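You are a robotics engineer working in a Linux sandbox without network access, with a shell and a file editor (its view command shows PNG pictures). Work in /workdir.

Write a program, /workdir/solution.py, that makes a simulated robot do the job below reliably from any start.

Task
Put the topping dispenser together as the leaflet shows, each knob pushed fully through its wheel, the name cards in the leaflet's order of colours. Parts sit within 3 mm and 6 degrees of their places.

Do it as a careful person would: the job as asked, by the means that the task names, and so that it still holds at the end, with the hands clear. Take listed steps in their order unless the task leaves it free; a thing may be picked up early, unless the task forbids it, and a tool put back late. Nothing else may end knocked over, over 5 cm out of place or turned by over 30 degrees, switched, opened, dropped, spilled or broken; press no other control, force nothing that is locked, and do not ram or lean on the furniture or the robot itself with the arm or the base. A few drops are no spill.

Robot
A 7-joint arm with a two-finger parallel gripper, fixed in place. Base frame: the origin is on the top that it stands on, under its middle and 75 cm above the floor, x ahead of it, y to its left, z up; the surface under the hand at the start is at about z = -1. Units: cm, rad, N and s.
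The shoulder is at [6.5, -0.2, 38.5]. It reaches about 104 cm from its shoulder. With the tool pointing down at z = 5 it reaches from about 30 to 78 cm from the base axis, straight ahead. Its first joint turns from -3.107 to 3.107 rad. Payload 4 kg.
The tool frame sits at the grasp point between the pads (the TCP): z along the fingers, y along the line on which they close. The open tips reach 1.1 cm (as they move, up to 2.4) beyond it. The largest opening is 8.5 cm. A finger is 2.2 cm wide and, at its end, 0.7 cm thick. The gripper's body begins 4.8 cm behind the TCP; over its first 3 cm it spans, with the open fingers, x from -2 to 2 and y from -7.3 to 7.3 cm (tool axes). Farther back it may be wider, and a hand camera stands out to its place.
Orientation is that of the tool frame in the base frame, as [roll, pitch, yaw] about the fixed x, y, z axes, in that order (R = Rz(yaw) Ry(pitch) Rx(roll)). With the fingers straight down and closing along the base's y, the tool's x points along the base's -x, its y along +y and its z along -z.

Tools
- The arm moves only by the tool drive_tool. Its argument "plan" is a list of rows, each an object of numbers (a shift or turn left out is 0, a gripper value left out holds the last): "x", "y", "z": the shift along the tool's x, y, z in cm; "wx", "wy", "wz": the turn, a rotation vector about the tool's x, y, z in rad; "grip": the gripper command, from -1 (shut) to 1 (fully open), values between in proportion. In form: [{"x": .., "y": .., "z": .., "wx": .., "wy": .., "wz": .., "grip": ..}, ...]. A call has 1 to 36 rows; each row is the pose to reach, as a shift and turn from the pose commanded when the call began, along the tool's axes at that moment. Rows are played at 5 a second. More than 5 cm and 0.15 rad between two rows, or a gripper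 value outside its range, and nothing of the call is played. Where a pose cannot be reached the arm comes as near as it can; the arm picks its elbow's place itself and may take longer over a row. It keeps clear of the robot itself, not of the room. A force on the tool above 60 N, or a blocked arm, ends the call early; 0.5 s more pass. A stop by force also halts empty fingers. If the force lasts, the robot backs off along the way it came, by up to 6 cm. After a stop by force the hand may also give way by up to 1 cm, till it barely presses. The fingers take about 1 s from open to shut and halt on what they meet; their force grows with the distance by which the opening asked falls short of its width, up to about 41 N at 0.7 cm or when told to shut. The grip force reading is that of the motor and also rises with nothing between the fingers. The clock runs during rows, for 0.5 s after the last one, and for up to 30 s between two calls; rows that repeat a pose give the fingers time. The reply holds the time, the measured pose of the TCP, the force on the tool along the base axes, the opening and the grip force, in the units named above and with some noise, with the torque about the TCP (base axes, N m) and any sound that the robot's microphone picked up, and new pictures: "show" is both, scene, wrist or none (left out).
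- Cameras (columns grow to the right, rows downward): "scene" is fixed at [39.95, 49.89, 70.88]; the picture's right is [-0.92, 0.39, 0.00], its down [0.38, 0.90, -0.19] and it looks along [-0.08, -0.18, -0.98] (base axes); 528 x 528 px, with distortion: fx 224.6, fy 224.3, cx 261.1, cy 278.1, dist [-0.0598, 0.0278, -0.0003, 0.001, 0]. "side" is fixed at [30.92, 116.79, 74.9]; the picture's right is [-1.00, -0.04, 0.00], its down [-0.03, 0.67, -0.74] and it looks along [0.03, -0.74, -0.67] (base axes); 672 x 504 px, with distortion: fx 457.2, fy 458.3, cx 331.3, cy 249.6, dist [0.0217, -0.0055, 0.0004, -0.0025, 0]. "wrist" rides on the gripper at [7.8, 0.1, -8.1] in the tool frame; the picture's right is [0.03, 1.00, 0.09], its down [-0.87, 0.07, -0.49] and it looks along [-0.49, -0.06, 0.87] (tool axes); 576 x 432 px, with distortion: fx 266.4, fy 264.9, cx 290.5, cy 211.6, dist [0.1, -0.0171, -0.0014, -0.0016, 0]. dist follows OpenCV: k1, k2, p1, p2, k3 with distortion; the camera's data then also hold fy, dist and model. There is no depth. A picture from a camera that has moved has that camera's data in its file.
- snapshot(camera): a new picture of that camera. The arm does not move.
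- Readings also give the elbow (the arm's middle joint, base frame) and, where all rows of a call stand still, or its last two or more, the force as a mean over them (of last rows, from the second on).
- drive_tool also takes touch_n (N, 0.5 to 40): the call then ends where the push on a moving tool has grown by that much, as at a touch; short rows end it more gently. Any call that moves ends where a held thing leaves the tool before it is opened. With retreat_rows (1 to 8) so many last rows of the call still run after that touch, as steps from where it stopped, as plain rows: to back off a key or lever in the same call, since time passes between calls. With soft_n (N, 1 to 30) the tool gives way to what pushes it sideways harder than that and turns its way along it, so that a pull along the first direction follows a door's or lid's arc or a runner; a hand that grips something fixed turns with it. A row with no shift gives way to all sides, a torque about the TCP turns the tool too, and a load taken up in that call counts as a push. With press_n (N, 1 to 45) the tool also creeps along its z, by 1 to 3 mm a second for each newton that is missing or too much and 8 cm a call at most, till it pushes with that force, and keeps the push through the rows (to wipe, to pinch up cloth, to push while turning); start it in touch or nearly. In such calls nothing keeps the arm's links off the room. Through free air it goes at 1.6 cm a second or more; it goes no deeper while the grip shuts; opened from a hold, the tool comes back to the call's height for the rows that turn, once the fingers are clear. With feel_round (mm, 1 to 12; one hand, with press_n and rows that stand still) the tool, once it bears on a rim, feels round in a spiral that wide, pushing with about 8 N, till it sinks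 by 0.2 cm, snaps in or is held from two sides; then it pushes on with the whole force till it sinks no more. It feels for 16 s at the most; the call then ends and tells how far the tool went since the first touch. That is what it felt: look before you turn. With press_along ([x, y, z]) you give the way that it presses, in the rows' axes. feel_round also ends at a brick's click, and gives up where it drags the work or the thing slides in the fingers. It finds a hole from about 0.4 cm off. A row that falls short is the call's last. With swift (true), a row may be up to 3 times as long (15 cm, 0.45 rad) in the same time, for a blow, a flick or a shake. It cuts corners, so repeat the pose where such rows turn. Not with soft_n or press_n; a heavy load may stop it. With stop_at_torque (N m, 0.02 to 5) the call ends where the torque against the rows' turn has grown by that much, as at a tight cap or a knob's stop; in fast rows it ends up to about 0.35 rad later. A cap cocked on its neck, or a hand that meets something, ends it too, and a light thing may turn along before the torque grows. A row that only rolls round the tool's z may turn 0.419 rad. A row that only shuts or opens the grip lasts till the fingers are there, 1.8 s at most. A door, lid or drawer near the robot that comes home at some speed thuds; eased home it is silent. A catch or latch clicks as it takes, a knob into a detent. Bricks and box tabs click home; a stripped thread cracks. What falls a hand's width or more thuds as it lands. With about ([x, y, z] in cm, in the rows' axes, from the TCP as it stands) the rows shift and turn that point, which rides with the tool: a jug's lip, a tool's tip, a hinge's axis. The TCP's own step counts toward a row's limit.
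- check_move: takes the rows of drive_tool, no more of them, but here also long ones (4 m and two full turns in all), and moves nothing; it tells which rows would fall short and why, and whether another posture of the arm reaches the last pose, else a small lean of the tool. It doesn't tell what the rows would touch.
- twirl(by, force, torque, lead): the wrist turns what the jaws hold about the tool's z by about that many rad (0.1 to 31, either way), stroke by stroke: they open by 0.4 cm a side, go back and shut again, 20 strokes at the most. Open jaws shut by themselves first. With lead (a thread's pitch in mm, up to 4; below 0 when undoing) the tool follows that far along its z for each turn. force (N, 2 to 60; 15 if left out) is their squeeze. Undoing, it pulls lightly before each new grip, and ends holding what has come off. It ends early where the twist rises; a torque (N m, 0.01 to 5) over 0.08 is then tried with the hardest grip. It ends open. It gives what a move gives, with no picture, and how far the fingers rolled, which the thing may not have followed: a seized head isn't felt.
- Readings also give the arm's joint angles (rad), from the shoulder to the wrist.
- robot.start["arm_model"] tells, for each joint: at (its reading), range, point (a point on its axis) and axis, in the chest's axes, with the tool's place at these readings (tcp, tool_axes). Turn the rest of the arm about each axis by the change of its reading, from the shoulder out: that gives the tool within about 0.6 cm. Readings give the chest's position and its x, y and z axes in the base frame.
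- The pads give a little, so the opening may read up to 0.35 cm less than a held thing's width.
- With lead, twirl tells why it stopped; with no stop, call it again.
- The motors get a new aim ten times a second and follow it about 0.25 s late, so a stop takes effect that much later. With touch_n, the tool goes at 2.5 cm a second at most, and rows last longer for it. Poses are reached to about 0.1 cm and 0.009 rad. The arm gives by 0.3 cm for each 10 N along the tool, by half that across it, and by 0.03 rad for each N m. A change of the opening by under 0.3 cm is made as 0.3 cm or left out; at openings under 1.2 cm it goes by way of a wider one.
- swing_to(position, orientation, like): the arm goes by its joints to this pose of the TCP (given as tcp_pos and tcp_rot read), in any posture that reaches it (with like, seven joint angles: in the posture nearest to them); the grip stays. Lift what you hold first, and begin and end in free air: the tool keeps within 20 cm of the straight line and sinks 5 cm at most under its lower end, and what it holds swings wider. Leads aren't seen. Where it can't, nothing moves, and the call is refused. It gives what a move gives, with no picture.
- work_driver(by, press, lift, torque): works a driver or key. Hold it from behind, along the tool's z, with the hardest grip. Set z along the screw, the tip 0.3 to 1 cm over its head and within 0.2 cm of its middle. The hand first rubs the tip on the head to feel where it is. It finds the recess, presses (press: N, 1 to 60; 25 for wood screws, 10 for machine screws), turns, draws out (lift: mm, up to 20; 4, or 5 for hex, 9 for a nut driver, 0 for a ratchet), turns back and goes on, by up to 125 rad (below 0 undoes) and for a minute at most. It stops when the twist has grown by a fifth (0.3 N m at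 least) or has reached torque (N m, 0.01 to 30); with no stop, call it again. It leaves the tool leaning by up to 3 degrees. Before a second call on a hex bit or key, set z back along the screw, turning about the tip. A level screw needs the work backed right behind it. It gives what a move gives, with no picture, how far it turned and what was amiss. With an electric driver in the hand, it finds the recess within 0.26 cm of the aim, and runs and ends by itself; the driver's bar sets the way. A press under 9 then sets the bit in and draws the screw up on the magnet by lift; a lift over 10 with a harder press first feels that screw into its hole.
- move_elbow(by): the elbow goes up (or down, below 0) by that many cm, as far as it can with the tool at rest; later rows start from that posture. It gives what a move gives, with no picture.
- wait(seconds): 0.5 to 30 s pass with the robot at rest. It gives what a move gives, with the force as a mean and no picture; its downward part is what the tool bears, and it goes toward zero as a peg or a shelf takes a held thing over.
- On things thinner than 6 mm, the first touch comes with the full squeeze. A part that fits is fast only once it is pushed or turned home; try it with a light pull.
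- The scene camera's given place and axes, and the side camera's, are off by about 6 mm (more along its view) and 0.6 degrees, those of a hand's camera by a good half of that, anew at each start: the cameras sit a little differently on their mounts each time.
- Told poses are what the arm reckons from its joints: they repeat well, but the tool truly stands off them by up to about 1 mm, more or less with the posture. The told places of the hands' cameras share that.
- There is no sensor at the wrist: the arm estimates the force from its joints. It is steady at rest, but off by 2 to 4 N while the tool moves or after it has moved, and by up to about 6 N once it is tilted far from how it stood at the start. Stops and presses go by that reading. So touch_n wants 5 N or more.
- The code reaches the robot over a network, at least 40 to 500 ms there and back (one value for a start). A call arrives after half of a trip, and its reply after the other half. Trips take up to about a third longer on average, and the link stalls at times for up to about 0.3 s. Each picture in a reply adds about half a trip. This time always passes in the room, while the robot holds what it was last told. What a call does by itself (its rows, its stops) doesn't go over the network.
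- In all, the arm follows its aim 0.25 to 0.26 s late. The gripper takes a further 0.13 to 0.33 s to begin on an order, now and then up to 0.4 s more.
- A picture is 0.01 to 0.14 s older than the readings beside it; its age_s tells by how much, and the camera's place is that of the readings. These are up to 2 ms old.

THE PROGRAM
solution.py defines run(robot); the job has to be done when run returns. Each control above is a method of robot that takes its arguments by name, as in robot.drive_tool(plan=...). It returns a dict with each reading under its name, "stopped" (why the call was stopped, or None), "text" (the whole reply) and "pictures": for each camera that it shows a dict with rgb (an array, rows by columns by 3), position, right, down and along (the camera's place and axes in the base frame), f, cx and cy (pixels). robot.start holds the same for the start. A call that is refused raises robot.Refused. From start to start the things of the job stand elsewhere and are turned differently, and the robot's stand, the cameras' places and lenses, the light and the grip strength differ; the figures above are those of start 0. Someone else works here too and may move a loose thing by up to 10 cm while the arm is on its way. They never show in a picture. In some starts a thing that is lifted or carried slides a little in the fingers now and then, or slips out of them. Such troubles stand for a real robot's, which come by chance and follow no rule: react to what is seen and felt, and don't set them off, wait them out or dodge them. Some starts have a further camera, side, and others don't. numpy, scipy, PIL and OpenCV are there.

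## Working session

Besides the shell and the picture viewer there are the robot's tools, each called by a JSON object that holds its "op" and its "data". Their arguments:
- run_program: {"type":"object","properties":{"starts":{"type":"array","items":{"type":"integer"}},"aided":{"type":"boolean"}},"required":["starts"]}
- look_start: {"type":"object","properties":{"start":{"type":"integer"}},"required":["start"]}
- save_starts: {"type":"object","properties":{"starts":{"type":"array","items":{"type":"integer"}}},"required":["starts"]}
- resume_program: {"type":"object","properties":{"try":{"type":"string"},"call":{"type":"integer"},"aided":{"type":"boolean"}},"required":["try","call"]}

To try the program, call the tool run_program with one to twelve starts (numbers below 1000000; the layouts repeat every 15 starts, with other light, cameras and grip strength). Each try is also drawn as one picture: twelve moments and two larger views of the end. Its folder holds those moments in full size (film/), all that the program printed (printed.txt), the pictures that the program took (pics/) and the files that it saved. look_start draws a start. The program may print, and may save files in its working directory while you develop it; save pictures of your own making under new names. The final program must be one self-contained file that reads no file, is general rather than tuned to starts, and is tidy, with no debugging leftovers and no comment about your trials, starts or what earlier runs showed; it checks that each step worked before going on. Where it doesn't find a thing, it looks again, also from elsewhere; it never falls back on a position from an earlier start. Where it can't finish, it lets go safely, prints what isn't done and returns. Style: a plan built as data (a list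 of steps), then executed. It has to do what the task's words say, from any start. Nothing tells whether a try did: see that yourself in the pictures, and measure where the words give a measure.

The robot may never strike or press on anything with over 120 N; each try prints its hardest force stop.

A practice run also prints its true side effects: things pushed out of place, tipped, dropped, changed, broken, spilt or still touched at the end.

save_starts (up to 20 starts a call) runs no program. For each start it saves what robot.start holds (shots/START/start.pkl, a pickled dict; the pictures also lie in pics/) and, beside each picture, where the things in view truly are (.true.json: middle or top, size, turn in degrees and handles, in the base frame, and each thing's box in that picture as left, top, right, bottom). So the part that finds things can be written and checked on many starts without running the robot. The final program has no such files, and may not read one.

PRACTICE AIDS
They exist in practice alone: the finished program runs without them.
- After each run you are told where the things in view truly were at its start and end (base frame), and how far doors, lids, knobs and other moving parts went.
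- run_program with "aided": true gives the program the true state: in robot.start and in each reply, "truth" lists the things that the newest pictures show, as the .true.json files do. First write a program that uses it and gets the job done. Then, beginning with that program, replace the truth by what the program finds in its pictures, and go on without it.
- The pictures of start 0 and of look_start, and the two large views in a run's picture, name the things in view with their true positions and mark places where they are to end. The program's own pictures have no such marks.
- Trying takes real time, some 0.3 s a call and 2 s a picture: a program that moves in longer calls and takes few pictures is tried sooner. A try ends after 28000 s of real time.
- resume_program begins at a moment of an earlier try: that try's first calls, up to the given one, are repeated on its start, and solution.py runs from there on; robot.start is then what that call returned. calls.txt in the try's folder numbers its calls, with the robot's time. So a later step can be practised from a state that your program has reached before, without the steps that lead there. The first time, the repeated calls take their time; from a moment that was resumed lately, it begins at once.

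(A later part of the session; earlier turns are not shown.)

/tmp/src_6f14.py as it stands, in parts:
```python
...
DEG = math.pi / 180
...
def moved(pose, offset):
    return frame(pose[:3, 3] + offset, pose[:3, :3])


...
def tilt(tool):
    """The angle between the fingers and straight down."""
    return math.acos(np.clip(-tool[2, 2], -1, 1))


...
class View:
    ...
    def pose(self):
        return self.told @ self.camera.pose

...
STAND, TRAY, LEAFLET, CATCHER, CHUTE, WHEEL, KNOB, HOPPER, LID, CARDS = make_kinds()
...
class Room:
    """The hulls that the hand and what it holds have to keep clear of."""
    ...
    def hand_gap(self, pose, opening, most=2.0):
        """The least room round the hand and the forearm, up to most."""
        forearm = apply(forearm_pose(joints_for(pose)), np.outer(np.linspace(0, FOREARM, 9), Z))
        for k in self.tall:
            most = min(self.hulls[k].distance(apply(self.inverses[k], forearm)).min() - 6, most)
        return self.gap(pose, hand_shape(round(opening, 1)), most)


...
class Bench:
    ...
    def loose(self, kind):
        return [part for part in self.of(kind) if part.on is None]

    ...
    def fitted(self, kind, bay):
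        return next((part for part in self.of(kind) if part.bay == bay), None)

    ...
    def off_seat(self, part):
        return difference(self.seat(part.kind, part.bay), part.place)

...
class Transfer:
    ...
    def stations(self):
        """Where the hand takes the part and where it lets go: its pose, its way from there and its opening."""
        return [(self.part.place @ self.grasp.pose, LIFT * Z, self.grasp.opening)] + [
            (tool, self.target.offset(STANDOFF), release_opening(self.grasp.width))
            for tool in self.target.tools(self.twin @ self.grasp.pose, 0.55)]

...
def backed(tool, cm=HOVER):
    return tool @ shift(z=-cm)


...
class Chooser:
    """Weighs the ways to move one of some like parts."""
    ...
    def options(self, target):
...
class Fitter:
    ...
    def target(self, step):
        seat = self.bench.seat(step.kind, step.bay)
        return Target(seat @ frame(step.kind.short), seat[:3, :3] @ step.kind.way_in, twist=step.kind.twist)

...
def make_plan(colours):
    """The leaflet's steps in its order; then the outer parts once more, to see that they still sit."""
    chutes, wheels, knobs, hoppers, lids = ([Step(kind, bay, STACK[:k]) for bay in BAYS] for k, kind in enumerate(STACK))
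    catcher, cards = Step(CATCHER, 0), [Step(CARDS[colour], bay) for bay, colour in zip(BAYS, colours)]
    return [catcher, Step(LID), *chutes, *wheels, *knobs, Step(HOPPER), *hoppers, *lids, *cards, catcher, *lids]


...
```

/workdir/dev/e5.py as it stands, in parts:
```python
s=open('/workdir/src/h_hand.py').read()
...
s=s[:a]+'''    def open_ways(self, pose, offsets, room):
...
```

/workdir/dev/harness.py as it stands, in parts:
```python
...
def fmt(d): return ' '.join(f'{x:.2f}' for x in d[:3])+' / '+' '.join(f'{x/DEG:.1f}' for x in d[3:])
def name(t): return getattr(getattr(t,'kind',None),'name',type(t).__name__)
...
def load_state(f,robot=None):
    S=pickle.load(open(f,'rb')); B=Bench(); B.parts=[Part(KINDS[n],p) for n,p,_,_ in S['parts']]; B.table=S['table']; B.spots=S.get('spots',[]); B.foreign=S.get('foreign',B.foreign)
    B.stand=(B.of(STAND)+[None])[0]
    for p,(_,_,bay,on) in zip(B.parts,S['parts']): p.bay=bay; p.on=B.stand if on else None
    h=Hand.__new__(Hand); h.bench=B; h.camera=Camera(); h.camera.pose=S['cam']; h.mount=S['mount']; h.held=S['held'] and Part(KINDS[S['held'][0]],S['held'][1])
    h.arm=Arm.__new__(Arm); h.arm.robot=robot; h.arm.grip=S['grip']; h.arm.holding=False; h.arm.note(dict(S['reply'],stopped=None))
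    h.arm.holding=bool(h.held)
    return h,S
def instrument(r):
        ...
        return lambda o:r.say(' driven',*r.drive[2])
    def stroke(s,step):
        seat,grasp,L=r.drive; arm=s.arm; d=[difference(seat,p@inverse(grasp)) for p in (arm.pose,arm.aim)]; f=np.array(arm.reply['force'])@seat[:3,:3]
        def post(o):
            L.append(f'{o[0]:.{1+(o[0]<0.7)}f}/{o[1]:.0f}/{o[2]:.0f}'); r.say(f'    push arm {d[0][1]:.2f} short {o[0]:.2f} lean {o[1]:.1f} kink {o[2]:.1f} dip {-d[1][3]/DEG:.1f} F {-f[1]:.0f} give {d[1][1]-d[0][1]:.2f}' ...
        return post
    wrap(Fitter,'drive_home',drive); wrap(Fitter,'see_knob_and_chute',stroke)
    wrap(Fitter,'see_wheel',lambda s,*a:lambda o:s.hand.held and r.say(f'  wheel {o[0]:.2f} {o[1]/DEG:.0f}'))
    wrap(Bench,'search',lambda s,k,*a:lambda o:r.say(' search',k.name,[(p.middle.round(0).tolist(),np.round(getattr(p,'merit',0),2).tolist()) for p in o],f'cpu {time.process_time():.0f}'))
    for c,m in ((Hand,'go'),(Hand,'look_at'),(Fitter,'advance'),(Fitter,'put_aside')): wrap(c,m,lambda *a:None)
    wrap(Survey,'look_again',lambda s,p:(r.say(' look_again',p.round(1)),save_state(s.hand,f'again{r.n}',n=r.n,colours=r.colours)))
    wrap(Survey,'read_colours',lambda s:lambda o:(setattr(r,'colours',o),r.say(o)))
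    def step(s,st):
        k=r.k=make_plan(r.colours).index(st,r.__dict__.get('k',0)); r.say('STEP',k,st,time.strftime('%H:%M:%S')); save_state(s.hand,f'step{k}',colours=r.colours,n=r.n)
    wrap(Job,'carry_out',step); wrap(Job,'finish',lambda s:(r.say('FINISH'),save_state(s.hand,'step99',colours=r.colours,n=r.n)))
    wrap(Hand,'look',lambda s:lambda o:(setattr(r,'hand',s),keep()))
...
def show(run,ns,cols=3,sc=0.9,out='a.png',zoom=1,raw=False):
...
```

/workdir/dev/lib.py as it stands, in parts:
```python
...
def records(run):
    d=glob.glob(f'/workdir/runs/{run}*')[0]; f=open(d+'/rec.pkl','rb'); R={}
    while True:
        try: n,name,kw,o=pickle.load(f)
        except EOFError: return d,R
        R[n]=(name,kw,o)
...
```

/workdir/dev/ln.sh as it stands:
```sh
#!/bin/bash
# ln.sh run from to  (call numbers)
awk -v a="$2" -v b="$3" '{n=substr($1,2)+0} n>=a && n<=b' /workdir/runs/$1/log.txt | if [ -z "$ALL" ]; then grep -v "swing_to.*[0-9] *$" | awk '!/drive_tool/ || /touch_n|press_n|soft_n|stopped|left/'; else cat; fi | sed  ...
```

{"op": "run_program", "data": {"starts": [38,41,42,43,45,46,47,48]}}

```text
start 38: the program ran to its end; ended at 1946 s after 846 calls; force stops 0; side effects: none; picture: runs/039_start38/film.png
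truly, at the start (base frame, cm): topping dispenser stand middle [25.6, 26.0, 4.2], turned 114.0 degrees; crumb catcher middle [44.6, 28.8, 0.7], turned 100.0 degrees; granola name card middle [32.7, 64.7, 2.0], turned -89.0 degrees; wheel chute middle [16.2, 47.1, 3.2], turned 108.0 degrees; portion wheel middle [16.6, 67.1, 1.9], turned 78.0 degrees; dispenser knob middle [39.7, 49.7, 2.1], turned 91.0 degrees; topping hopper middle [50.6, -16.0, 5.6], turned 130.0 degrees; hopper lid middle [49.9, 2.3, 1.5], turned 111.0 degrees; raisins name card middle [32.9, 57.1, 2.0], turned -89.0 degrees; wheel chute middle [18.8, 56.7, 3.2], turned 121.0 degrees; portion wheel middle [51.4, 60.5, 1.9], turned 91.0 degrees; dispenser knob middle [38.9, 57.7, 2.1], turned 69.0 degrees; topping hopper middle [37.4, -18.0, 5.6], turned 74.0 degrees; hopper lid middle [39.0, -3.0, 1.5], turned 77.0 degrees; almonds name card middle [33.0, 49.5, 2.0], turned 91.0 degrees; wheel chute middle [50.4, 49.4, 3.2], turned 96.0 degrees
truly, at the end (base frame, cm): topping dispenser stand middle [25.4, 25.9, 4.2], turned 114.0 degrees; crumb catcher middle [26.5, 26.4, 1.3], turned 114.0 degrees; granola name card middle [34.3, 18.4, 8.2], turned 114.0 degrees; wheel chute middle [28.5, 15.9, 10.2], turned 114.0 degrees; portion wheel middle [28.5, 15.9, 12.0], turned 116.0 degrees; dispenser knob middle [29.9, 16.5, 12.0], turned 116.0 degrees; topping hopper middle [28.4, 15.9, 18.6], turned 114.0 degrees; hopper lid middle [28.3, 15.8, 25.2], turned 114.0 degrees; raisins name card middle [30.1, 28.0, 8.2], turned -66.0 degrees; wheel chute middle [24.2, 25.5, 10.2], turned 113.0 degrees; portion wheel middle [24.1, 25.5, 12.0], turned 114.0 degrees; dispenser knob middle [25.5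, 26.1, 11.9], turned 114.0 degrees; topping hopper middle [24.1, 25.5, 18.6], turned 113.0 degrees; hopper lid middle [24.1, 25.6, 25.2], turned 113.0 degrees; almonds name card middle [25.9, 37.6, 8.2], turned 114.0 degrees; wheel chute middle [20.0, 34.9, 10.2], turned 114.0 degrees
[300] knob (middle): it has slid too far in the fingers
[321] knob (middle): it isn't where it was
[337] knob (middle): it can't be made out between the fingers
[424] knob (right): it slipped out of the fingers
[720] orange card (left): the arm didn't get there (stopped in row 2: the force on the tool changed by as much as was asked; the commanded pose now lies on the row's line, as far along as the tool got)

start 41: the program ran to its end; ended at 1861 s after 689 calls; force stops 0; side effects: none; picture: runs/039_start41/film.png
truly, at the start (base frame, cm): topping dispenser stand middle [29.0, -21.9, 3.5], turned 27.0 degrees; crumb catcher middle [37.2, -35.9, 0.0], turned 25.0 degrees; granola name card middle [62.2, -1.6, 1.3], turned -143.0 degrees; wheel chute middle [43.3, 2.0, 2.5], turned 35.0 degrees; portion wheel middle [78.5, -15.8, 1.2], turned 34.0 degrees; dispenser knob middle [54.0, -14.9, 1.4], turned -12.0 degrees; topping hopper middle [6.2, -56.2, 4.9], turned 22.0 degrees; hopper lid middle [16.1, -49.6, 0.8], turned 38.0 degrees; raisins name card middle [50.0, -10.7, 1.3], turned -143.0 degrees; wheel chute middle [53.8, 0.8, 2.5], turned 6.0 degrees; portion wheel middle [63.1, -22.3, 1.2], turned 45.0 degrees; dispenser knob middle [60.1, -11.4, 1.4], turned -31.0 degrees; topping hopper middle [0.0, -43.8, 4.9], turned 21.0 degrees; hopper lid middle [10.9, -39.1, 0.8], turned 27.0 degrees; almonds name card middle [56.1, -6.1, 1.3],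 turned -143.0 degrees; wheel chute middle [69.9, -19.7, 2.5], turned 24.0 degrees
truly, at the end (base frame, cm): topping dispenser stand middle [28.9, -21.8, 3.5], turned 27.0 degrees; crumb catcher middle [29.5, -22.8, 0.6], turned 27.0 degrees; granola name card middle [22.0, -31.1, 7.5], turned -153.0 degrees; wheel chute middle [28.3, -20.6, 9.5], turned 27.0 degrees; portion wheel middle [37.5, -15.7, 11.2], turned 27.0 degrees; dispenser knob middle [29.0, -22.1, 11.2], turned 27.0 degrees; topping hopper middle [28.4, -20.6, 17.9], turned 27.0 degrees; hopper lid middle [37.7, -15.8, 24.5], turned 27.0 degrees; raisins name card middle [50.0, -10.7, 1.3], turned -143.0 degrees; wheel chute middle [37.6, -15.8, 9.5], turned 27.0 degrees; portion wheel middle [18.9, -25.4, 11.3], turned 28.0 degrees; dispenser knob middle [38.2, -17.1, 11.2], turned 28.0 degrees; topping hopper middle [18.8, -25.4, 17.9], turned 27.0 degrees; hopper lid middle [18.8, -25.4, 24.5], turned 27.0 degrees; almonds name card middle [56.1, -6.1, 1.3], turned -143.0 degrees; wheel chute middle [18.9, -25.4, 9.5], turned 27.0 degrees
[581] purple card (middle): no grasp brings it there
[593] purple card (middle): no grasp brings it there
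[606] purple card (middle): no grasp brings it there
[617] purple card (middle): no grasp brings it there
[625] teal card (right): no grasp brings it there
[633] teal card (right): no grasp brings it there
[641] teal card (right): no grasp brings it there
[650] teal card (right): no grasp brings it there
Not done: purple card (middle): no grasp brings it there.
Not done: teal card (right): no grasp brings it there.

start 42: the program ran to its end; ended at 1500 s after 668 calls; force stops 0; side effects: none; picture: runs/039_start42/film.png
truly, at the start (base frame, cm): topping dispenser stand middle [36.2, 3.7, 3.8], turned 40.0 degrees; crumb catcher middle [55.0, -9.5, 0.3], turned 55.0 degrees; granola name card middle [63.4, 36.0, 1.6], turned -124.0 degrees; wheel chute middle [74.6, 17.9, 2.8], turned 69.0 degrees; portion wheel middle [56.2, 40.6, 1.6], turned 50.0 degrees; dispenser knob middle [61.2, 20.5, 1.8], turned 56.0 degrees; topping hopper middle [31.1, -45.9, 5.3], turned 62.0 degrees; hopper lid middle [39.2, -33.6, 1.2], turned 49.0 degrees; raisins name card middle [59.2, 29.7, 1.6], turned 55.0 degrees; wheel chute middle [52.0, 33.2, 2.8], turned 47.0 degrees; portion wheel middle [82.0, 28.8, 1.6], turned 36.0 degrees; dispenser knob middle [64.8, 26.1, 1.8], turned 26.0 degrees; topping hopper middle [17.4, -35.4, 5.3], turned 73.0 degrees; hopper lid middle [28.7, -27.0, 1.2], turned 42.0 degrees; almonds name card middle [55.0, 23.4, 1.6], turned 56.0 degrees; wheel chute middle [69.9, 11.0, 2.8], turned 61.0 degrees
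truly, at the end (base frame, cm): topping dispenser stand middle [36.0, 3.9, 3.8], turned 40.0 degrees; crumb catcher middle [36.7, 3.0, 0.9], turned 40.0 degrees; granola name card middle [63.5, 36.0, 1.6], turned -124.0 degrees; wheel chute middle [43.1, 11.7, 9.8], turned 40.0 degrees; portion wheel middle [27.1, -1.8, 11.7], turned 41.0 degrees; dispenser knob middle [36.0, 3.8, 11.6], turned 40.0 degrees; topping hopper middle [27.0, -1.7, 18.2], turned 40.0 degrees; hopper lid middle [43.1, 11.7, 24.8], turned 41.0 degrees; raisins name card middle [39.2, 0.1, 7.8], turned 40.0 degrees; wheel chute middle [27.0, -1.8, 9.8], turned 40.0 degrees; portion wheel middle [43.1, 11.8, 11.6], turned 40.0 degrees; dispenser knob middle [44.0, 10.6, 11.6], turned 40.0 degrees; topping hopper middle [35.1, 5.0, 18.2], turned 40.0 degrees; hopper lid middle [35.1, 5.0, 24.8], turned 39.0 degrees; almonds name card middle [47.4, 6.7, 7.8], turned 40.0 degrees; wheel chute middle [35.1, 4.9, 9.8], turned 40.0 degrees
[572] orange card (left): no grasp brings it there
[582] orange card (left): no grasp brings it there
[590] orange card (left): no grasp brings it there
[601] orange card (left): no grasp brings it there
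Not done: orange card (left): no grasp brings it there.

start 43: the program ran to its end; ended at 1475 s after 668 calls; force stops 0; side effects: none; picture: runs/039_start43/film.png
truly, at the start (base frame, cm): topping dispenser stand middle [32.4, -9.7, 4.1], turned 49.0 degrees; crumb catcher middle [43.3, -25.1, 0.6], turned 37.0 degrees; granola name card middle [64.5, 11.3, 1.9], turned 38.0 degrees; wheel chute middle [73.7, -4.7, 3.1], turned 38.0 degrees; portion wheel middle [61.8, 25.9, 1.9], turned 15.0 degrees; dispenser knob middle [62.6, 1.2, 1.9], turned 108.0 degrees; topping hopper middle [14.9, -50.1, 5.6], turned 48.0 degrees; hopper lid middle [23.9, -41.5, 1.5], turned 34.0 degrees; raisins name card middle [58.5, 6.5, 1.9], turned -142.0 degrees; wheel chute middle [83.5, 1.4, 3.1], turned 41.0 degrees; portion wheel middle [64.6, -9.7, 1.9], turned 13.0 degrees; dispenser knob middle [68.7, 6.0, 2.1], turned 38.0 degrees; topping hopper middle [4.3, -39.9, 5.6], turned 36.0 degrees; hopper lid middle [18.2, -30.8, 1.5], turned 30.0 degrees; almonds name card middle [70.5, 16.0, 1.9], turned 38.0 degrees; wheel chute middle [47.2, 7.8, 3.1], turned 50.0 degrees
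truly, at the end (base frame, cm): topping dispenser stand middle [32.3, -9.6, 4.1], turned 49.0 degrees; crumb catcher middle [33.2, -10.3, 1.2], turned 49.0 degrees; granola name card middle [29.3, -20.9, 8.1], turned 49.0 degrees; wheel chute middle [31.3, -8.7, 10.1], turned 49.0 degrees; portion wheel middle [24.4, -16.7, 12.0], turned 50.0 degrees; dispenser knob middle [39.2, -1.6, 11.9], turned 50.0 degrees; topping hopper middle [24.4, -16.7, 18.5], turned 49.0 degrees; hopper lid middle [24.5, -16.7, 25.1], turned 49.0 degrees; raisins name card middle [36.1, -12.9, 8.1], turned -131.0 degrees; wheel chute middle [38.1, -0.8, 10.1], turned 49.0 degrees; portion wheel middle [31.2, -8.7, 11.9], turned 49.0 degrees; dispenser knob middle [25.5, -17.7, 11.9], turned 50.0 degrees; topping hopper middle [38.1, -0.6, 18.5], turned 49.0 degrees; hopper lid middle [31.3, -8.7, 25.1], turned 50.0 degrees; almonds name card middle [43.0, -5.0, 8.1], turned -132.0 degrees; wheel chute middle [24.5, -16.7, 10.1], turned 50.0 degrees

start 45: the program ran to its end; ended at 1925 s after 698 calls; force stops 0; side effects: td wheel2 on the floor; picture: runs/039_start45/film.png
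truly, at the start (base frame, cm): topping dispenser stand middle [27.9, 28.1, 3.3], turned 101.0 degrees; crumb catcher middle [40.9, 36.1, -0.2], turned 104.0 degrees; granola name card middle [22.5, 56.2, 1.1], turned 107.0 degrees; wheel chute middle [11.2, 48.4, 2.3], turned 78.0 degrees; portion wheel middle [39.1, 63.4, 1.1], turned 90.0 degrees; dispenser knob middle [28.0, 60.0, 1.3], turned 58.0 degrees; topping hopper middle [55.9, -3.0, 4.8], turned 91.0 degrees; hopper lid middle [48.1, 14.2, 0.7], turned 123.0 degrees; raisins name card middle [20.2, 63.5, 1.1], turned -73.0 degrees; wheel chute middle [8.4, 60.3, 2.3], turned 85.0 degrees; portion wheel middle [37.9, 70.3, 1.1], turned 115.0 degrees; dispenser knob middle [25.8, 66.4, 1.3], turned 98.0 degrees; topping hopper middle [42.0, -8.4, 4.8], turned 98.0 degrees; hopper lid middle [36.8, 2.7, 0.7], turned 76.0 degrees; almonds name card middle [17.9, 70.7, 1.1], turned 107.0 degrees; wheel chute middle [9.6, 72.6, 2.3], turned 130.0 degrees
truly, at the end (base frame, cm): topping dispenser stand middle [27.8, 28.1, 3.3], turned 101.0 degrees; crumb catcher middle [29.0, 28.3, 0.4], turned 101.0 degrees; granola name card middle [34.9, 18.8, 7.3], turned 101.0 degrees; wheel chute middle [26.5, 27.8, 9.3], turned 101.0 degrees; portion wheel middle [28.5, 17.6, 11.1], turned 101.0 degrees; dispenser knob middle [27.9, 28.0, 11.1], turned 101.0 degrees; topping hopper middle [26.5, 27.9, 17.7], turned 101.0 degrees; hopper lid middle [26.4, 27.9, 24.3], turned 11.0 degrees; raisins name card middle [32.9, 29.1, 7.3], turned 101.0 degrees; wheel chute middle [28.6, 17.5, 9.3], turned 101.0 degrees; portion wheel middle [26.5, 27.7, 11.2], turned 101.0 degrees; dispenser knob middle [29.9, 17.9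, 11.1], turned 101.0 degrees; topping hopper middle [28.6, 17.6, 17.7], turned 101.0 degrees; hopper lid middle [28.6, 17.6, 24.3], turned 100.0 degrees; almonds name card middle [30.8, 39.4, 7.3], turned -79.0 degrees; wheel chute middle [24.6, 38.2, 9.3], turned 101.0 degrees
[202] wheel (right): it slipped out of the fingers
[219] wheel (right): it slipped out of the fingers
[375] knob (middle): it slipped out of the fingers
Not done: wheel (right): it slipped out of the fingers.
Not done: knob (right): an earlier part is missing.
Not done: hopper (right): an earlier part is missing.
Not done: lid (right): an earlier part is missing.

start 46: the program ran to its end; ended at 1981 s after 861 calls; force stops 0; side effects: none; picture: runs/039_start46/film.png
truly, at the start (base frame, cm): topping dispenser stand middle [28.4, 21.9, 4.0], turned 84.0 degrees; crumb catcher middle [50.3, 18.9, 0.5], turned 85.0 degrees; granola name card middle [35.8, 53.5, 1.8], turned 81.0 degrees; wheel chute middle [24.2, 47.5, 3.0], turned 94.0 degrees; portion wheel middle [22.6, 66.7, 1.8], turned 70.0 degrees; dispenser knob middle [39.9, 44.1, 2.0], turned 102.0 degrees; topping hopper middle [52.4, -19.1, 5.5], turned 91.0 degrees; hopper lid middle [51.0, -7.4, 1.4], turned 87.0 degrees; raisins name card middle [34.5, 46.0, 1.8], turned -99.0 degrees; wheel chute middle [29.2, 55.5, 3.0], turned 62.0 degrees; portion wheel middle [53.4, 56.4, 1.8], turned 104.0 degrees; dispenser knob middle [41.3, 50.6, 2.0], turned 98.0 degrees; topping hopper middle [38.7, -15.8, 5.5], turned 95.0 degrees; hopper lid middle [39.9, -2.9, 1.4], turned 78.0 degrees; almonds name card middle [37.0, 61.0, 1.8], turned 81.0 degrees; wheel chute middle [54.7, 44.6, 3.0], turned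 73.0 degrees
truly, at the end (base frame, cm): topping dispenser stand middle [35.0, 21.6, 4.0], turned 80.0 degrees; crumb catcher middle [40.8, 20.8, 1.1], turned 85.0 degrees; granola name card middle [38.2, 10.3, 8.0], turned -99.0 degrees; wheel chute middle [33.6, 21.7, 10.0], turned 81.0 degrees; portion wheel middle [31.8, 11.5, 11.8], turned 81.0 degrees; dispenser knob middle [36.7, 31.9, 11.7], turned 80.0 degrees; topping hopper middle [31.8, 11.4, 18.4], turned 80.0 degrees; hopper lid middle [33.6, 21.7, 25.0], turned 82.0 degrees; raisins name card middle [40.0, 20.7, 8.0], turned 80.0 degrees; wheel chute middle [35.4, 32.1, 10.0], turned 80.0 degrees; portion wheel middle [33.5, 21.8, 11.8], turned 81.0 degrees; dispenser knob middle [35.1, 21.6, 11.8], turned 81.0 degrees; topping hopper middle [33.6, 21.7, 18.4], turned 82.0 degrees; hopper lid middle [31.8, 11.4, 25.0], turned 80.0 degrees; almonds name card middle [46.8, 49.3, 0.5], turned -61.0 degrees; wheel chute middle [31.9, 11.4, 10.0], turned 80.0 degrees
[68] crumb catcher (middle): the stand isn't where it was
[80] crumb catcher (middle): no grasp brings it there
[88] crumb catcher (middle): no grasp brings it there
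[96] crumb catcher (middle): no grasp brings it there
[104] crumb catcher (middle): no grasp brings it there
[688] teal card (right): it slipped out of the fingers
[718] teal card (right): it isn't where it was
[743] teal card (right): it isn't where it was
[768] teal card (right): it isn't where it was
[793] teal card (right): it isn't where it was
[815] crumb catcher (middle): no grasp brings it there
[823] crumb catcher (middle): no grasp brings it there
[832] crumb catcher (middle): no grasp brings it there
[840] crumb catcher (middle): no grasp brings it there
Not done: crumb catcher (middle): no grasp brings it there.
Not done: teal card (right): it isn't where it was.

start 47: the program ran to its end; ended at 1527 s after 690 calls; force stops 0; side effects: none; picture: runs/039_start47/film.png
truly, at the start (base frame, cm): topping dispenser stand middle [36.2, 12.7, 4.3], turned 46.0 degrees; crumb catcher middle [56.3, 0.2, 0.8], turned 55.0 degrees; granola name card middle [66.5, 37.0, 2.1], turned -127.0 degrees; wheel chute middle [83.8, 28.5, 3.3], turned 58.0 degrees; portion wheel middle [54.6, 39.5, 2.1], turned 27.0 degrees; dispenser knob middle [64.1, 21.9, 2.2], turned 57.0 degrees; topping hopper middle [33.7, -33.9, 5.7], turned 60.0 degrees; hopper lid middle [44.6, -23.7, 1.6], turned 33.0 degrees; raisins name card middle [61.9, 30.9, 2.1], turned 53.0 degrees; wheel chute middle [75.3, 14.3, 3.3], turned 13.0 degrees; portion wheel middle [81.6, 22.1, 2.1], turned 58.0 degrees; dispenser knob middle [67.2, 26.0, 2.2], turned 51.0 degrees; topping hopper middle [23.5, -29.6, 5.7], turned 47.0 degrees; hopper lid middle [34.5, -16.7, 1.6], turned 55.0 degrees; almonds name card middle [57.3, 24.8, 2.1], turned 53.0 degrees; wheel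 chute middle [62.5, 45.6, 3.3], turned 89.0 degrees
truly, at the end (base frame, cm): topping dispenser stand middle [36.0, 12.8, 4.3], turned 46.0 degrees; crumb catcher middle [36.9, 12.0, 1.4], turned 46.0 degrees; granola name card middle [32.5, 1.8, 8.3], turned 46.0 degrees; wheel chute middle [42.2, 21.3, 10.3], turned -134.0 degrees; portion wheel middle [27.8, 6.2, 12.1], turned 47.0 degrees; dispenser knob middle [36.0, 12.6, 12.0], turned 47.0 degrees; topping hopper middle [35.1, 13.8, 18.7], turned 46.0 degrees; hopper lid middle [35.1, 13.8, 25.3], turned 46.0 degrees; raisins name card middle [39.8, 9.3, 8.3], turned 46.0 degrees; wheel chute middle [27.8, 6.2, 10.3], turned 46.0 degrees; portion wheel middle [42.2, 21.5, 12.1], turned 46.0 degrees; dispenser knob middle [43.3, 20.4, 12.0], turned 47.0 degrees; topping hopper middle [27.8, 6.2, 18.7], turned 46.0 degrees; hopper lid middle [27.8, 6.3, 25.3], turned 47.0 degrees; almonds name card middle [47.0, 16.9, 8.3], turned 47.0 degrees; wheel chute middle [35.0, 13.7, 10.3], turned 46.0 degrees
[319] knob (middle): it slipped out of the fingers

start 48: the program ran to its end; ended at 1386 s after 618 calls; force stops 0; side effects: none; picture: runs/039_start48/film.png
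truly, at the start (base frame, cm): topping dispenser stand middle [28.1, 13.4, 4.3], turned 88.0 degrees; crumb catcher middle [49.3, 15.3, 0.8], turned 98.0 degrees; granola name card middle [31.6, 46.4, 2.1], turned -88.0 degrees; wheel chute middle [26.1, 38.5, 3.3], turned 99.0 degrees; portion wheel middle [51.5, 39.2, 2.0], turned 81.0 degrees; dispenser knob middle [39.4, 46.2, 2.2], turned 101.0 degrees; topping hopper middle [53.3, -22.7, 5.7], turned 75.0 degrees; hopper lid middle [49.5, -7.4, 1.6], turned 76.0 degrees; raisins name card middle [31.0, 61.6, 2.1], turned -88.0 degrees; wheel chute middle [20.8, 49.4, 3.3], turned 65.0 degrees; portion wheel middle [19.3, 62.3, 2.0], turned 96.0 degrees; dispenser knob middle [37.5, 52.0, 2.2], turned 87.0 degrees; topping hopper middle [35.5, -21.6, 5.7], turned 96.0 degrees; hopper lid middle [37.2, -10.5, 1.6], turned 90.0 degrees; almonds name card middle [31.3, 54.0, 2.1], turned -88.0 degrees; wheel chute middle [51.5, 46.5, 3.3], turned 73.0 degrees
truly, at the end (base frame, cm): topping dispenser stand middle [27.9, 13.4, 4.3], turned 88.0 degrees; crumb catcher middle [29.1, 13.3, 1.4], turned 88.0 degrees; granola name card middle [32.7, 2.8, 8.3], turned -92.0 degrees; wheel chute middle [26.3, 3.0, 10.3], turned 88.0 degrees; portion wheel middle [26.3, 3.0, 12.1], turned 88.0 degrees; dispenser knob middle [28.1, 13.3, 12.0], turned 89.0 degrees; topping hopper middle [26.7, 13.4, 18.7], turned 88.0 degrees; hopper lid middle [26.7, 13.4, 25.3], turned 88.0 degrees; raisins name card middle [33.1, 13.3, 8.3], turned 88.0 degrees; wheel chute middle [26.6, 13.4, 10.3], turned 88.0 degrees; portion wheel middle [26.6, 13.4, 12.1], turned 89.0 degrees; dispenser knob middle [27.8, 2.9, 12.1], turned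 88.0 degrees; topping hopper middle [26.2, 3.1, 18.7], turned 88.0 degrees; hopper lid middle [26.3, 3.2, 25.3], turned 88.0 degrees; almonds name card middle [33.4, 23.8, 8.3], turned -92.0 degrees; wheel chute middle [26.9, 23.9, 10.3], turned 88.0 degrees
```

```bash
cd /workdir; for s in 38 45 47; do r=runs/039_start$s; n=$(grep -n "TROUBLE in follow it slipped" $r/log.txt | tail -1 | cut -d: -f1); echo $s; head -$n $r/log.txt | tail -70 | grep "push arm\|drive tilt\|held\|TROUBLE" | tail -14 | cut -c1-100; done
```

```text
38
45
47
[10 23s] TROUBLE in go the arm didn't get there (out of reach)
```

```bash
cd /workdir; for r in runs/039_*; do echo -n "${r: -2}: "; grep -h "measure knob" $r/log.txt | awk '{printf "%s ", $8}'; grep -h driven $r/log.txt | awk '{printf "| %d: %s %s %s ", NF-3, $(NF-2),$(NF-1),$NF}'; echo; done
```

```text
38: 0.03 -0.08 -3.09 -1.06 0.01 -0.42 -0.37 -0.40 -0.07 | 24: 0.04/0/6 -0.04/0/5 -0.04/1/4 | 21: 0.08/1/1 0.03/2/0 0.02/2/0 | 46: 0.24/0/9 0.21/0/9 0.13/0/10 | 4: 0.18/0/1 0.08/0/1 0.05/0/1 
41: 0.02 -0.16 0.05 | 26: 0.10/-0/3 0.04/0/3 0.03/0/3 | 28: 0.19/0/2 0.05/0/4 0.02/0/4 | 26: 0.04/-0/6 -0.02/0/4 -0.05/1/4 
42: -0.11 0.03 0.06 | 31: 0.25/2/-1 0.21/2/4 0.18/2/5 | 22: 0.19/1/-2 0.08/0/1 0.05/1/1 | 27: 0.11/0/-1 0.04/1/-0 0.03/1/-1 
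43: 0.01 -0.09 0.05 | 28: 0.18/0/1 0.09/0/4 0.02/0/4 | 25: 0.16/0/2 0.07/0/3 0.01/0/3 | 23: 0.20/1/-1 0.06/0/4 0.00/1/3 
45: 0.02 -0.02 | 25: 0.17/1/-1 0.06/1/2 0.03/1/2 | 23: 0.18/2/1 0.01/1/4 -0.05/1/4 
46: 0.04 -0.07 0.11 | 26: 0.16/1/1 0.07/0/2 0.04/1/2 | 28: 0.26/1/-0 0.19/0/1 0.12/0/1 | 28: 0.12/0/-1 0.10/0/-3 0.10/0/-4 
47: -0.01 -3.17 -3.09 -3.10 -3.19 -3.18 -3.16 -0.05 0.02 | 23: 0.15/1/2 0.14/1/2 0.14/2/2 | 14: 0.16/0/-1 0.13/0/-1 0.11/0/-1 | 24: 0.17/0/-2 0.11/0/-1 0.08/0/-1 
48: 0.03 -0.06 -0.01 | 22: 0.06/0/4 0.02/0/4 0.02/0/3 | 21: 0.21/1/-1 0.14/0/-0 0.12/0/-1 | 23: 0.19/1/-0 0.02/0/4 -0.01/1/4 
```

```bash
cd /workdir; for x in "38 424" "45 375" "47 319"; do set -- $x; echo $1; ALL=1 W=90 dev/ln.sh 039_start$1 $(($2-40)) $2 | grep "push arm\|drive tilt\|held\|TROUBLE" | tail -17 | sed 's/push arm//'; done
```

```text
38
[385  -2.41 short 2.53 lean 1.6 kink 0.4 dip 4.5 F 7 give 0.31
[387  -2.10 short 2.22 lean 1.6 kink 0.3 dip 4.5 F 6 give 0.28
[389  -1.80 short 1.92 lean 1.3 kink 0 dip 4.5 F 7 give 0.29
[391  -1.53 short 1.63 lean 1.5 kink 0.8 dip 4.2 F 6 give 0.33
[393  -1.23 short 1.33 lean 1.1 kink 0.6 dip 3.8 F 6 give 0.29
[395  -0.94 short 1.04 lean 1.3 kink 0.8 dip 3.5 F 5 give 0.30
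[397  -0.67 short 0.74 lean 1.0 kink 0.5 dip 3.2 F 7 give 0.33
[399  -0.36 short 0.47 lean 1.4 kink 0.5 dip 3.0 F 7 give 0.29
[401  -0.08 short 0.21 lean 1.5 kink -0.2 dip 3.0 F 7 give 0.31
[403  0.13 short 0.08 lean 1.1 kink 0.6 dip -1.6 F 8 give 0.40
[405  0.25 short 0.03 lean 1.5 kink 0.1 dip -2.0 F 10 give 0.47
[407  0.29 short 0.02 lean 1.8 kink 0.2 dip -2.0 F 10 give 0.56
[424 5 [42.49 62.55 7.54] F [-0.4, 1.3, -2.0] w 0.99 0.2 stopped in row 5: the held thing 
[424 TROUBLE in advance it slipped out of the fingers
45
[336  -1.52 short 1.55 lean 0.6 kink 1.7 dip 4.0 F 8 give 0.38
[338  -1.31 short 1.36 lean 0.5 kink 1.6 dip 3.8 F 8 give 0.39
[340  -1.08 short 1.14 lean 0.6 kink 1.3 dip 3.5 F 5 give 0.36
[342  -0.87 short 0.93 lean 0.5 kink 1.1 dip 3.3 F 7 give 0.38
[344  -0.64 short 0.73 lean 0.6 kink 0.9 dip 3.0 F 7 give 0.37
[346  -0.44 short 0.51 lean 0.6 kink -0.2 dip 3.0 F 8 give 0.40
[348  -0.19 short 0.30 lean 0.7 kink -1.4 dip 3.0 F 6 give 0.35
[350  -0.04 short 0.17 lean 1.1 kink -0.6 dip 2.0 F 6 give 0.44
[352  0.10 short 0.06 lean 0.6 kink 1.9 dip -2.0 F 7 give 0.46
[354  0.17 short 0.03 lean 0.8 kink 1.5 dip -2.0 F 8 give 0.53
[374 held 0.66 -0.01 0 0 / 0 -0.5 0.2
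[375 2 [31.05 58.21 13.01] F [-0.1, 0.2, 1.1] w 0.99 0 stopped in row 2: the held thing le
[375 TROUBLE in go it slipped out of the fingers
47
[291 held 0.67 0.02 0 0 / 0.1 -0.8 0.1
[294 held 0.67 0.01 0.01 0 / 0.1 0 0.0
[296 held 0.65 0.01 0.01 0 / 0.1 -0.1 -0.1
[298 held 0.69 0.01 0 0 / 0.1 -0.1 -0.0
[298 drive tilt 9
[300  -5.04 short 5.13 lean 0 kink -0.9 dip 4.5 F 4 give 0.11
[302  -4.65 short 4.69 lean 0 kink 0.8 dip 4.5 F 3 give 0.08
[304  -4.38 short 4.45 lean 0.8 kink 2.2 dip 4.5 F 5 give 0.16
[306  -4.11 short 4.20 lean 1.4 kink 3.6 dip 4.5 F 6 give 0.24
[308  -3.81 short 3.89 lean 1.2 kink 3.2 dip 5.0 F 6 give 0.28
[310  -3.55 short 3.61 lean 1.0 kink 2.8 dip 5.4 F 8 give 0.33
[312  -3.30 short 3.35 lean 1.1 kink 3.0 dip 5.6 F 8 give 0.33
[314  -3.08 short 3.13 lean 0.8 kink 2.7 dip 5.8 F 8 give 0.36
[316  -2.83 short 2.87 lean 0.7 kink 1.6 dip 5.9 F 8 give 0.34
[318  -2.67 short 2.69 lean 0.2 kink 0.4 dip 5.4 F 10 give 0.42
[319 25 [39.7 8.54 15. ] F [0.6, 1.0, 0.7] w 0.87 0.1 stopped in row 22: the held thing le
[319 TROUBLE in drive_home it slipped out of the fingers
```

```bash
cd /workdir/dev; python - <<E
from harness import *
for run,k in (('039_start41',19),('039_start42',18),('039_start43',18),('039_start48',19)):
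    h,S=load_state(f'/workdir/runs/{run}/mine/step{k}.pkl'); F=Fitter(h); B=h.bench; st=make_plan(S['colours'])[k]; C=Chooser(B,B.loose(st.kind)); T=F.target(st)
    print(run,len(C.takes),'hopper',fmt(B.off_seat(B.fitted(HOPPER,st.bay))),'knob',fmt(B.off_seat(B.fitted(KNOB,st.bay))), C.parts[0].pose[2,:3].round(2))
    for o in sorted(C.options(T),key=lambda o:o.cost)[:40]:
        take,put=o.stations(); room=C.rooms[o.part]
        if run[-2:] in('41','42') and put[0][:3,2]@T.pose[:3,1]>0.15:
            print('  ',round(o.cost,1),round(tilt(put[0])/DEG),[[(p.kind.name[:5],round(g,2)) for p in B.parts if p is not o.part and (g:=min(Room([p],-9).hand_gap(q,s[2]) for q in (s[0],backed(s[0],2.5),backed(s[0]),moved(s[0],s[1]),moved(s[0],s[1]/2))))<0.1] for s in (take,put)])
E
```

```text
039_start41 34 hopper 0.03 -0.21 0.02 / -0.0 -0.2 -0.4 knob -0.05 -0.16 -0.03 / 1.4 9.1 -0.8 [ 0. -0.  1.]
   0.3 10 [[('teal ', np.float32(-0.43))], [('hoppe', np.float32(-2.19)), ('lid', np.float32(-1.6))]]
   0.5 15 [[('teal ', np.float32(-0.43))], [('hoppe', np.float32(-1.27)), ('lid', np.float32(-1.17))]]
   0.8 20 [[('teal ', np.float32(-0.43))], [('hoppe', np.float32(-0.32)), ('lid', np.float32(-0.45))]]
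   1.4 25 [[('teal ', np.float32(-0.43))], []]
   1.8 10 [[('teal ', np.float32(-0.44))], [('hoppe', np.float32(-2.19)), ('lid', np.float32(-1.6))]]
   2.2 15 [[('teal ', np.float32(-0.44))], [('hoppe', np.float32(-1.27)), ('lid', np.float32(-1.17))]]
   2.3 30 [[('teal ', np.float32(-0.43))], []]
   2.7 20 [[('teal ', np.float32(-0.44))], [('hoppe', np.float32(-0.32)), ('lid', np.float32(-0.45))]]
   3.4 25 [[('teal ', np.float32(-0.44))], []]
   3.5 35 [[('teal ', np.float32(-0.43))], []]
   4.4 30 [[('teal ', np.float32(-0.44))], []]
   4.9 40 [[('teal ', np.float32(-0.41))], []]
   6.8 45 [[('teal ', np.float32(-0.38))], []]
   7.3 45 [[('tray', np.float32(0.03)), ('teal ', np.float32(-0.21))], [('stand', np.float32(-0.03))]]
039_start42 34 hopper 0.07 0.00 0.03 / 0.0 -0.3 0.1 knob -0.01 -0.08 -0.02 / 0.9 -0.8 -0.3 [-0.  0.  1.]
   0.4 10 [[('purpl', np.float32(0.06))], [('hoppe', np.float32(-2.01)), ('lid', np.float32(-1.68))]]
   1.0 15 [[('purpl', np.float32(0.06))], [('hoppe', np.float32(-1.09)), ('lid', np.float32(-1.03))]]
   1.1 10 [[('purpl', np.float32(0.06))], [('hoppe', np.float32(-2.82)), ('lid', np.float32(-2.19))]]
   1.7 10 [[('purpl', np.float32(0.06))], [('hoppe', np.float32(-2.01)), ('lid', np.float32(-1.68))]]
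   1.9 15 [[('purpl', np.float32(0.06))], [('hoppe', np.float32(-3.51)), ('lid', np.float32(-2.12))]]
   1.9 15 [[('purpl', np.float32(0.06))], [('hoppe', np.float32(-1.09)), ('lid', np.float32(-1.03))]]
   2.2 20 [[('purpl', np.float32(0.06))], [('hoppe', np.float32(-0.14)), ('lid', np.float32(-0.32))]]
   2.4 10 [[('purpl', np.float32(0.06))], [('hoppe', np.float32(-2.82)), ('lid', np.float32(-2.19))]]
   2.8 15 [[('purpl', np.float32(0.06))], [('hoppe', np.float32(-3.51)), ('lid', np.float32(-2.12))]]
   2.8 25 [[('purpl', np.float32(0.06))], []]
   3.7 30 [[('purpl', np.float32(0.06))], []]
   4.8 35 [[('purpl', np.float32(0.06))], []]
   6.3 40 [[('leafl', np.float32(-1.35)), ('purpl', np.float32(0.06))], []]
   8.0 45 [[('leafl', np.float32(-2.78)), ('purpl', np.float32(0.06))], []]
   8.4 45 [[('leafl', np.float32(-3.79)), ('tray', np.float32(0.02))], [('stand', np.float32(-0.01))]]
   9.9 50 [[('leafl', np.float32(-4.44)), ('purpl', np.float32(0.06))], []]
   12.2 55 [[('leafl', np.float32(-7.22)), ('purpl', np.float32(0.06))], []]
   14.7 60 [[('leafl', np.float32(-8.16)), ('purpl', np.float32(0.06))], []]
039_start43 42 hopper -0.02 -0.09 0.03 / -0.1 -0.2 -2.0 knob -0.05 0.01 -0.07 / 0.7 9.3 -0.2 [ 0. -0.  1.]
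039_start48 34 hopper 0.00 -0.22 0.03 / 0.1 -0.3 -0.6 knob 0.01 -0.06 -0.03 / 0.6 -0.6 -0.4 [-0.01 -0.01  1.  ]
```

```bash
cd /workdir; ALL=1 W=110 dev/ln.sh 039_start45 195 228 | grep -v "swing_to.*[0-9] *$" | grep -v "settle [^w]\|w 0.[0-9]* 0\|w 1.[45][0-9]* 0[.0-9]* *$" | head -40; cd dev; python - <<E
from harness import *
d,R=records('039_start45'); ns=[n for n in R if 196<n<226 and R[n][0]=='snapshot']; print(ns)
show('039_start45',[ns[0],ns[1],ns[2],ns[6],ns[7],ns[8]],3,0.8,raw=True)
E
```

```text
[195 1 [35.08 71.58 16.16] F [0.6, 4.2, -0.6] w 4.0 0 
[196 5 t15 [35.13 71.47 6.52] F [0.0, 3.9, -1.1] w 4.0 0 
[197 settle wheel 0.8 -0.26 0 0 / -0.4 -0.3 -1.2
[198 3 t9 [36.41 77.2 2.96] F [-0.7, 3.3, 0.5] w 4.0 0 
[199 2 [36.46 77.19 3.02] F [-0.8, 3.4, 0.4] w 2.57 30.2 
[200 5 [36.46 77.16 5.52] F [0.8, 5.1, -0.3] w 2.57 29.6 
[201 held 0.57 -0.05 0.01 0.24 / 0 -1.2 -0.1
[202 1 [36.47 77.15 7.99] F [1.4, 4.3, 0.2] w 1.52 0 stopped in row 1: the held thing left the tool; the comma
[202 TROUBLE in go it slipped out of the fingers
[202 look_again [36.5 77.2 8. ]
[203 4 [36.44 77.17 11.22] F [0.9, 3.9, 0.6] w 1.52 0.1 stopped in row 1: the held thing left the tool; the co
[203 TROUBLE in go the arm didn't get there (stopped in row 1: the held thing left the tool; the commanded pos
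[210 search tray [] cpu 91
[210 search crumb catcher [] cpu 91
[210 search lid [] cpu 91
[210 search chute [] cpu 91
[210 search wheel [([29.0, 84.0, 1.0], 0.89)] cpu 96
[210 search hopper [] cpu 96
[210 search orange card [] cpu 96
[210 search orange card [] cpu 96
[210 search purple card [] cpu 96
[210 search purple card [] cpu 96
[210 search teal card [] cpu 96
[210 search teal card [] cpu 96
[210 search knob [] cpu 96
[210 search knob [] cpu 96
[210 search tray [] cpu 96
[210 search crumb catcher [] cpu 96
[210 search lid [] cpu 96
[210 search chute [] cpu 96
[210 search wheel [] cpu 96
[210 search hopper [] cpu 96
[210 search orange card [] cpu 96
[210 search orange card [] cpu 96
[210 search purple card [] cpu 96
[210 search purple card [] cpu 96
[210 search teal card [] cpu 96
[210 search teal card [] cpu 96
[210 search knob [] cpu 96
[210 search knob [] cpu 96
[197, 201, 206, 208, 210, 213, 217, 221, 223, 225]
```

View /workdir/v/a.png

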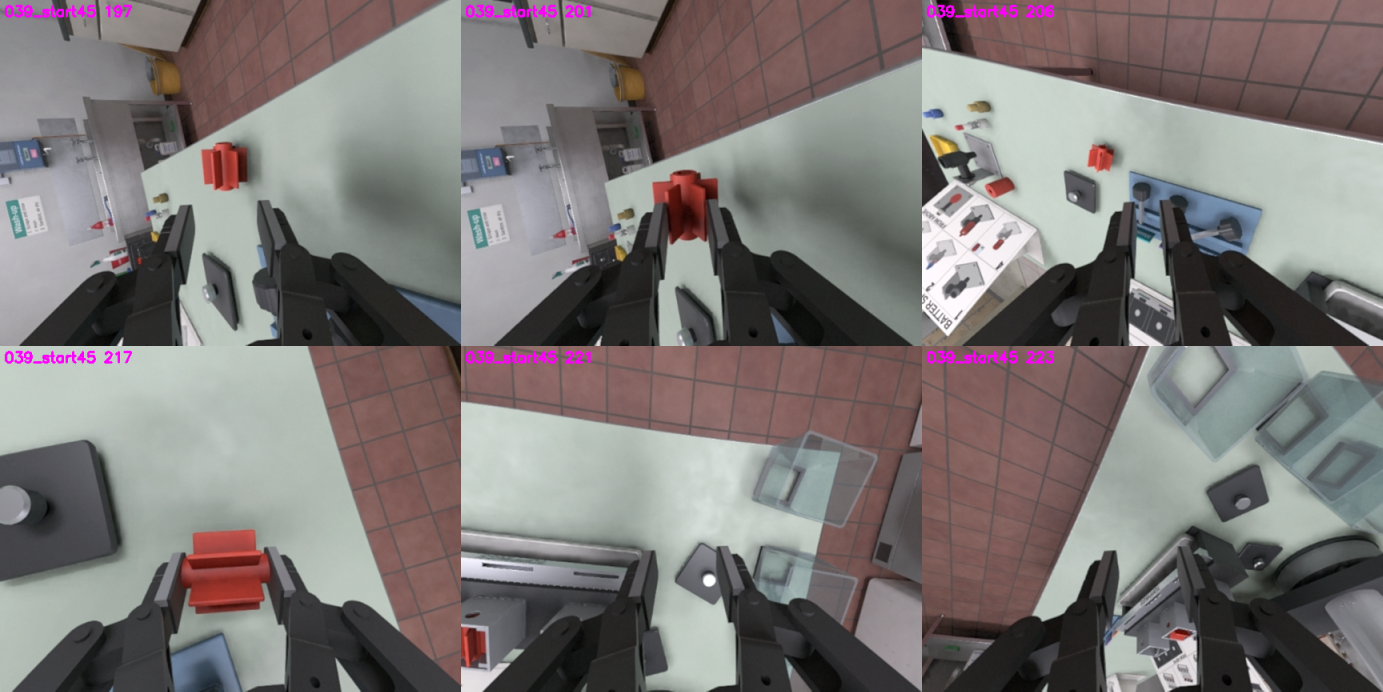

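```bash
cd /workdir; sed -i "s/wrap(Bench,'search',lambda s,k,\*a:lambda o:r.say/wrap(Bench,'search',lambda s,k,*a:lambda o:(len(a)<3 or a[2]) and r.say/" dev/harness.py; ALL=1 W=110 dev/ln.sh 039_start45 210 219 | grep -v "search\|settle [^w]"; grep -h -A9 "take wheel" runs/039*/log.txt | grep "take\|held" | awk '/take/{printf "\n%s %s:", $(NF-2), $NF} /held/{printf " %s,%s", $5,$7}' | tr '\n' ';'
```

```text
[210 take wheel [28.9 83.5 1. ] tilt 30 w 4.8
[211 2 [27.74 69.41 20.65] F [1.3, 2.6, 0.6] w 6.48 0 
[212 swing_to 0 [29.08 79.48 8.1 ] F [0.5, 2.0, 0.5] w 6.48 0 
[213 settle wheel 0.82 -0.12 0.02 0.01 / -0.1 0.3 -0.3
[214 3 t9 [28.96 82.84 2.04] F [0.4, 1.7, 0.1] w 6.48 0 
[215 2 [28.96 82.83 2.08] F [1.1, 2.0, 0.2] w 4.8 32.8 
[216 5 [28.88 82.81 4.56] F [1.3, 1.4, -0.3] w 4.8 33.2 
[217 held 0.76 -0.02 0 -0.01 / -0.1 0.3 -0.0
[217 lay_down [49.8 9. 1.1]
[218 5 [28.77 82.43 24.1 ] F [0.1, 1.5, -1.2] w 4.8 32.9 
[219 swing_to 0 [50.57 11.92 17.79] F [-0.1, 1.2, -0.3] w 3.75 0 the held thing left the tool; the commanded p
[219 TROUBLE in go it slipped out of the fingers
[219 look_again [50.6 11.9 17.8]
;0 2.45: 0.05,0.11;10 2.45: 0.02,0.01;60 2.45: 0.05,-0.00;0 2.45: 0.05,0.00;0 2.45: 0.04,0.00;10 2.45: 0.03,0.00;10 2.45: -0.02,0.00;0 2.45:;62 2.45: -0.00,-0.01;10 2.45: -0.03,0.01;10 2.45: -0.06,0.01;0 2.45: -0.03,-0.00;0 2.45: -0.04,-0.00;20 2.45: -0.04,-0.01;60 2.45: -0.05,0.24;30 4.8: -0.02,-0.01;0 2.45: -0.01,0.00;10 2.45: -0.03,-0.01;20 2.45: -0.01,-0.00;10 2.45: -0.03,0.00;0 2.45: 0.01,-0.00;20 2.45: -0.04,-0.01;10 2.45: -0.03,0.01;10 2.45:;20 2.45: -0.00,-0.00
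```

```bash
cd /workdir; ALL=1 W=110 dev/ln.sh 039_start46 62 80 | grep -v "search.*\[\]\|settle [^cs]\|settle chute\|swing" | head -30;  ALL=1 W=110 dev/ln.sh 039_start46 685 720 | grep -v "search.*\[\]\|settle [^t]\|swing\|^.[0-9]* [0-9] \[.*0 *$\|stand\|measure" | head -20; cd dev; python - <<E
from harness import *
d,R=records('039_start46'); ns=[n for n in R if 66<n<81 and R[n][0]=='snapshot']; print(ns)
show('039_start46',[68,ns[-3],718],3,0.8)
E
```

```text
[62 2 [48.1 18.97 7.67] F [1.0, -3.5, -4.8] w 0.36 40.3 
[63 held 0.58 0.16 0.02 0.90 / 0.3 1.8 0.5
[63 stand 0.16 0 0 0 / 0 0.0 0.0
[64 3 t9 [45.86 19.38 8.21] F [3.7, -9.6, -6.9] w 0.43 41.4 
[64 insert tilt 13 [39.54 20.35 6.8 ]
[65 2 [45.71 19.54 8.16] F [3.9, -11.8, -6.9] w 0.43 41.7 
[66 32 t8 [42.52 20.13 7.47] F [0.1, -5.8, -5.5] w 0.32 40.3 stopped in row 18: TOUCH
[67 9 [45.86 19.91 8.23] F [-0.4, -5.4, -8.0] w 0.43 41.3 
[68 held 0.51 0.06 -0.01 0.45 / 0.4 2.9 -0.1
[68 TROUBLE in see_stand the stand isn't where it was
[69 3 t6 [45.91 19.89 7.6 ] F [0.8, -5.2, -2.4] w 0.32 40.5 
[70 2 [45.82 19.95 7.48] F [2.4, -1.8, -0.7] w 1.3 0 
[71 5 [45.88 18.34 14.32] F [0.5, -4.4, -0.1] w 1.3 0.2 
[71 look_again [45.9 19.9 8.2]
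[72 1 [45.91 18.35 18.23] F [2.3, -3.0, -3.1] w 1.3 0 
[80 settle crumb catcher 0.36 0.64 -0.56 -0.01 / 0.1 -0.3 1.0
[80 settle stand 0 0 0 0 / 0 0.0 0.0
[80 search stand [([35.0, 22.0, 4.0], 0.85)] cpu 84
[80 search crumb catcher [([41.0, 21.0, 1.0], 0.75)] cpu 85
[80 TROUBLE in advance no grasp brings it there
[80 look_again [39.6 18.3 23.5]
[686 held 0.89 -0.07 -0.01 0.02 / 0 0.3 0.0
[687 4 [36.57 61.08 23.98] F [-1.4, -5.4, 0.1] w 5.62 15.7 
[688 TROUBLE in go it slipped out of the fingers
[690 2 [42.15 50.43 29.94] F [0.4, -5.1, -2.1] w 5.36 0.1 
[692 4 [48.56 25.94 18.14] F [3.9, -2.5, -0.1] w 5.36 0.1 
[693 2 t15 [48.55 25.93 18.17] F [3.9, -2.7, -0.6] w 5.36 0.1 
[700 2 t15 [44.1 35.29 20.45] F [3.3, -4.1, 0.7] w 5.36 0.1 
[701 look_again [42.4 50.2 22.2]
[702 3 [39.83 35.27 29.95] F [2.1, -4.0, -0.2] w 5.36 0.1 
[705 2 t15 [36.58 49.75 23.71] F [-0.9, -4.3, -2.2] w 5.36 0 
[712 settle tray 0.84 0.08 -0.14 -0.06 / -0.2 0.2 0.2
[712 search teal card [([35.0, 46.0, 2.0], 0.49)] cpu 139
[712 take teal card [35. 46.3 -0.1] tilt 25 w 5.6
[713 2 [25.33 49.72 17.65] F [1.2, -4.6, -0.4] w 6.44 0.1 
[717 3 t15 [38.44 45.64 10.06] F [1.4, -4.5, 0.5] w 6.44 0 
[718 settle teal card 0 0 0 0 / 0 0.0 0.0
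[718 TROUBLE in grip it isn't where it was
[720 5 [38.43 45.66 30.03] F [3.3, -2.9, -0.1] w 6.44 0.2 
[68, 74, 76, 78, 80]
```

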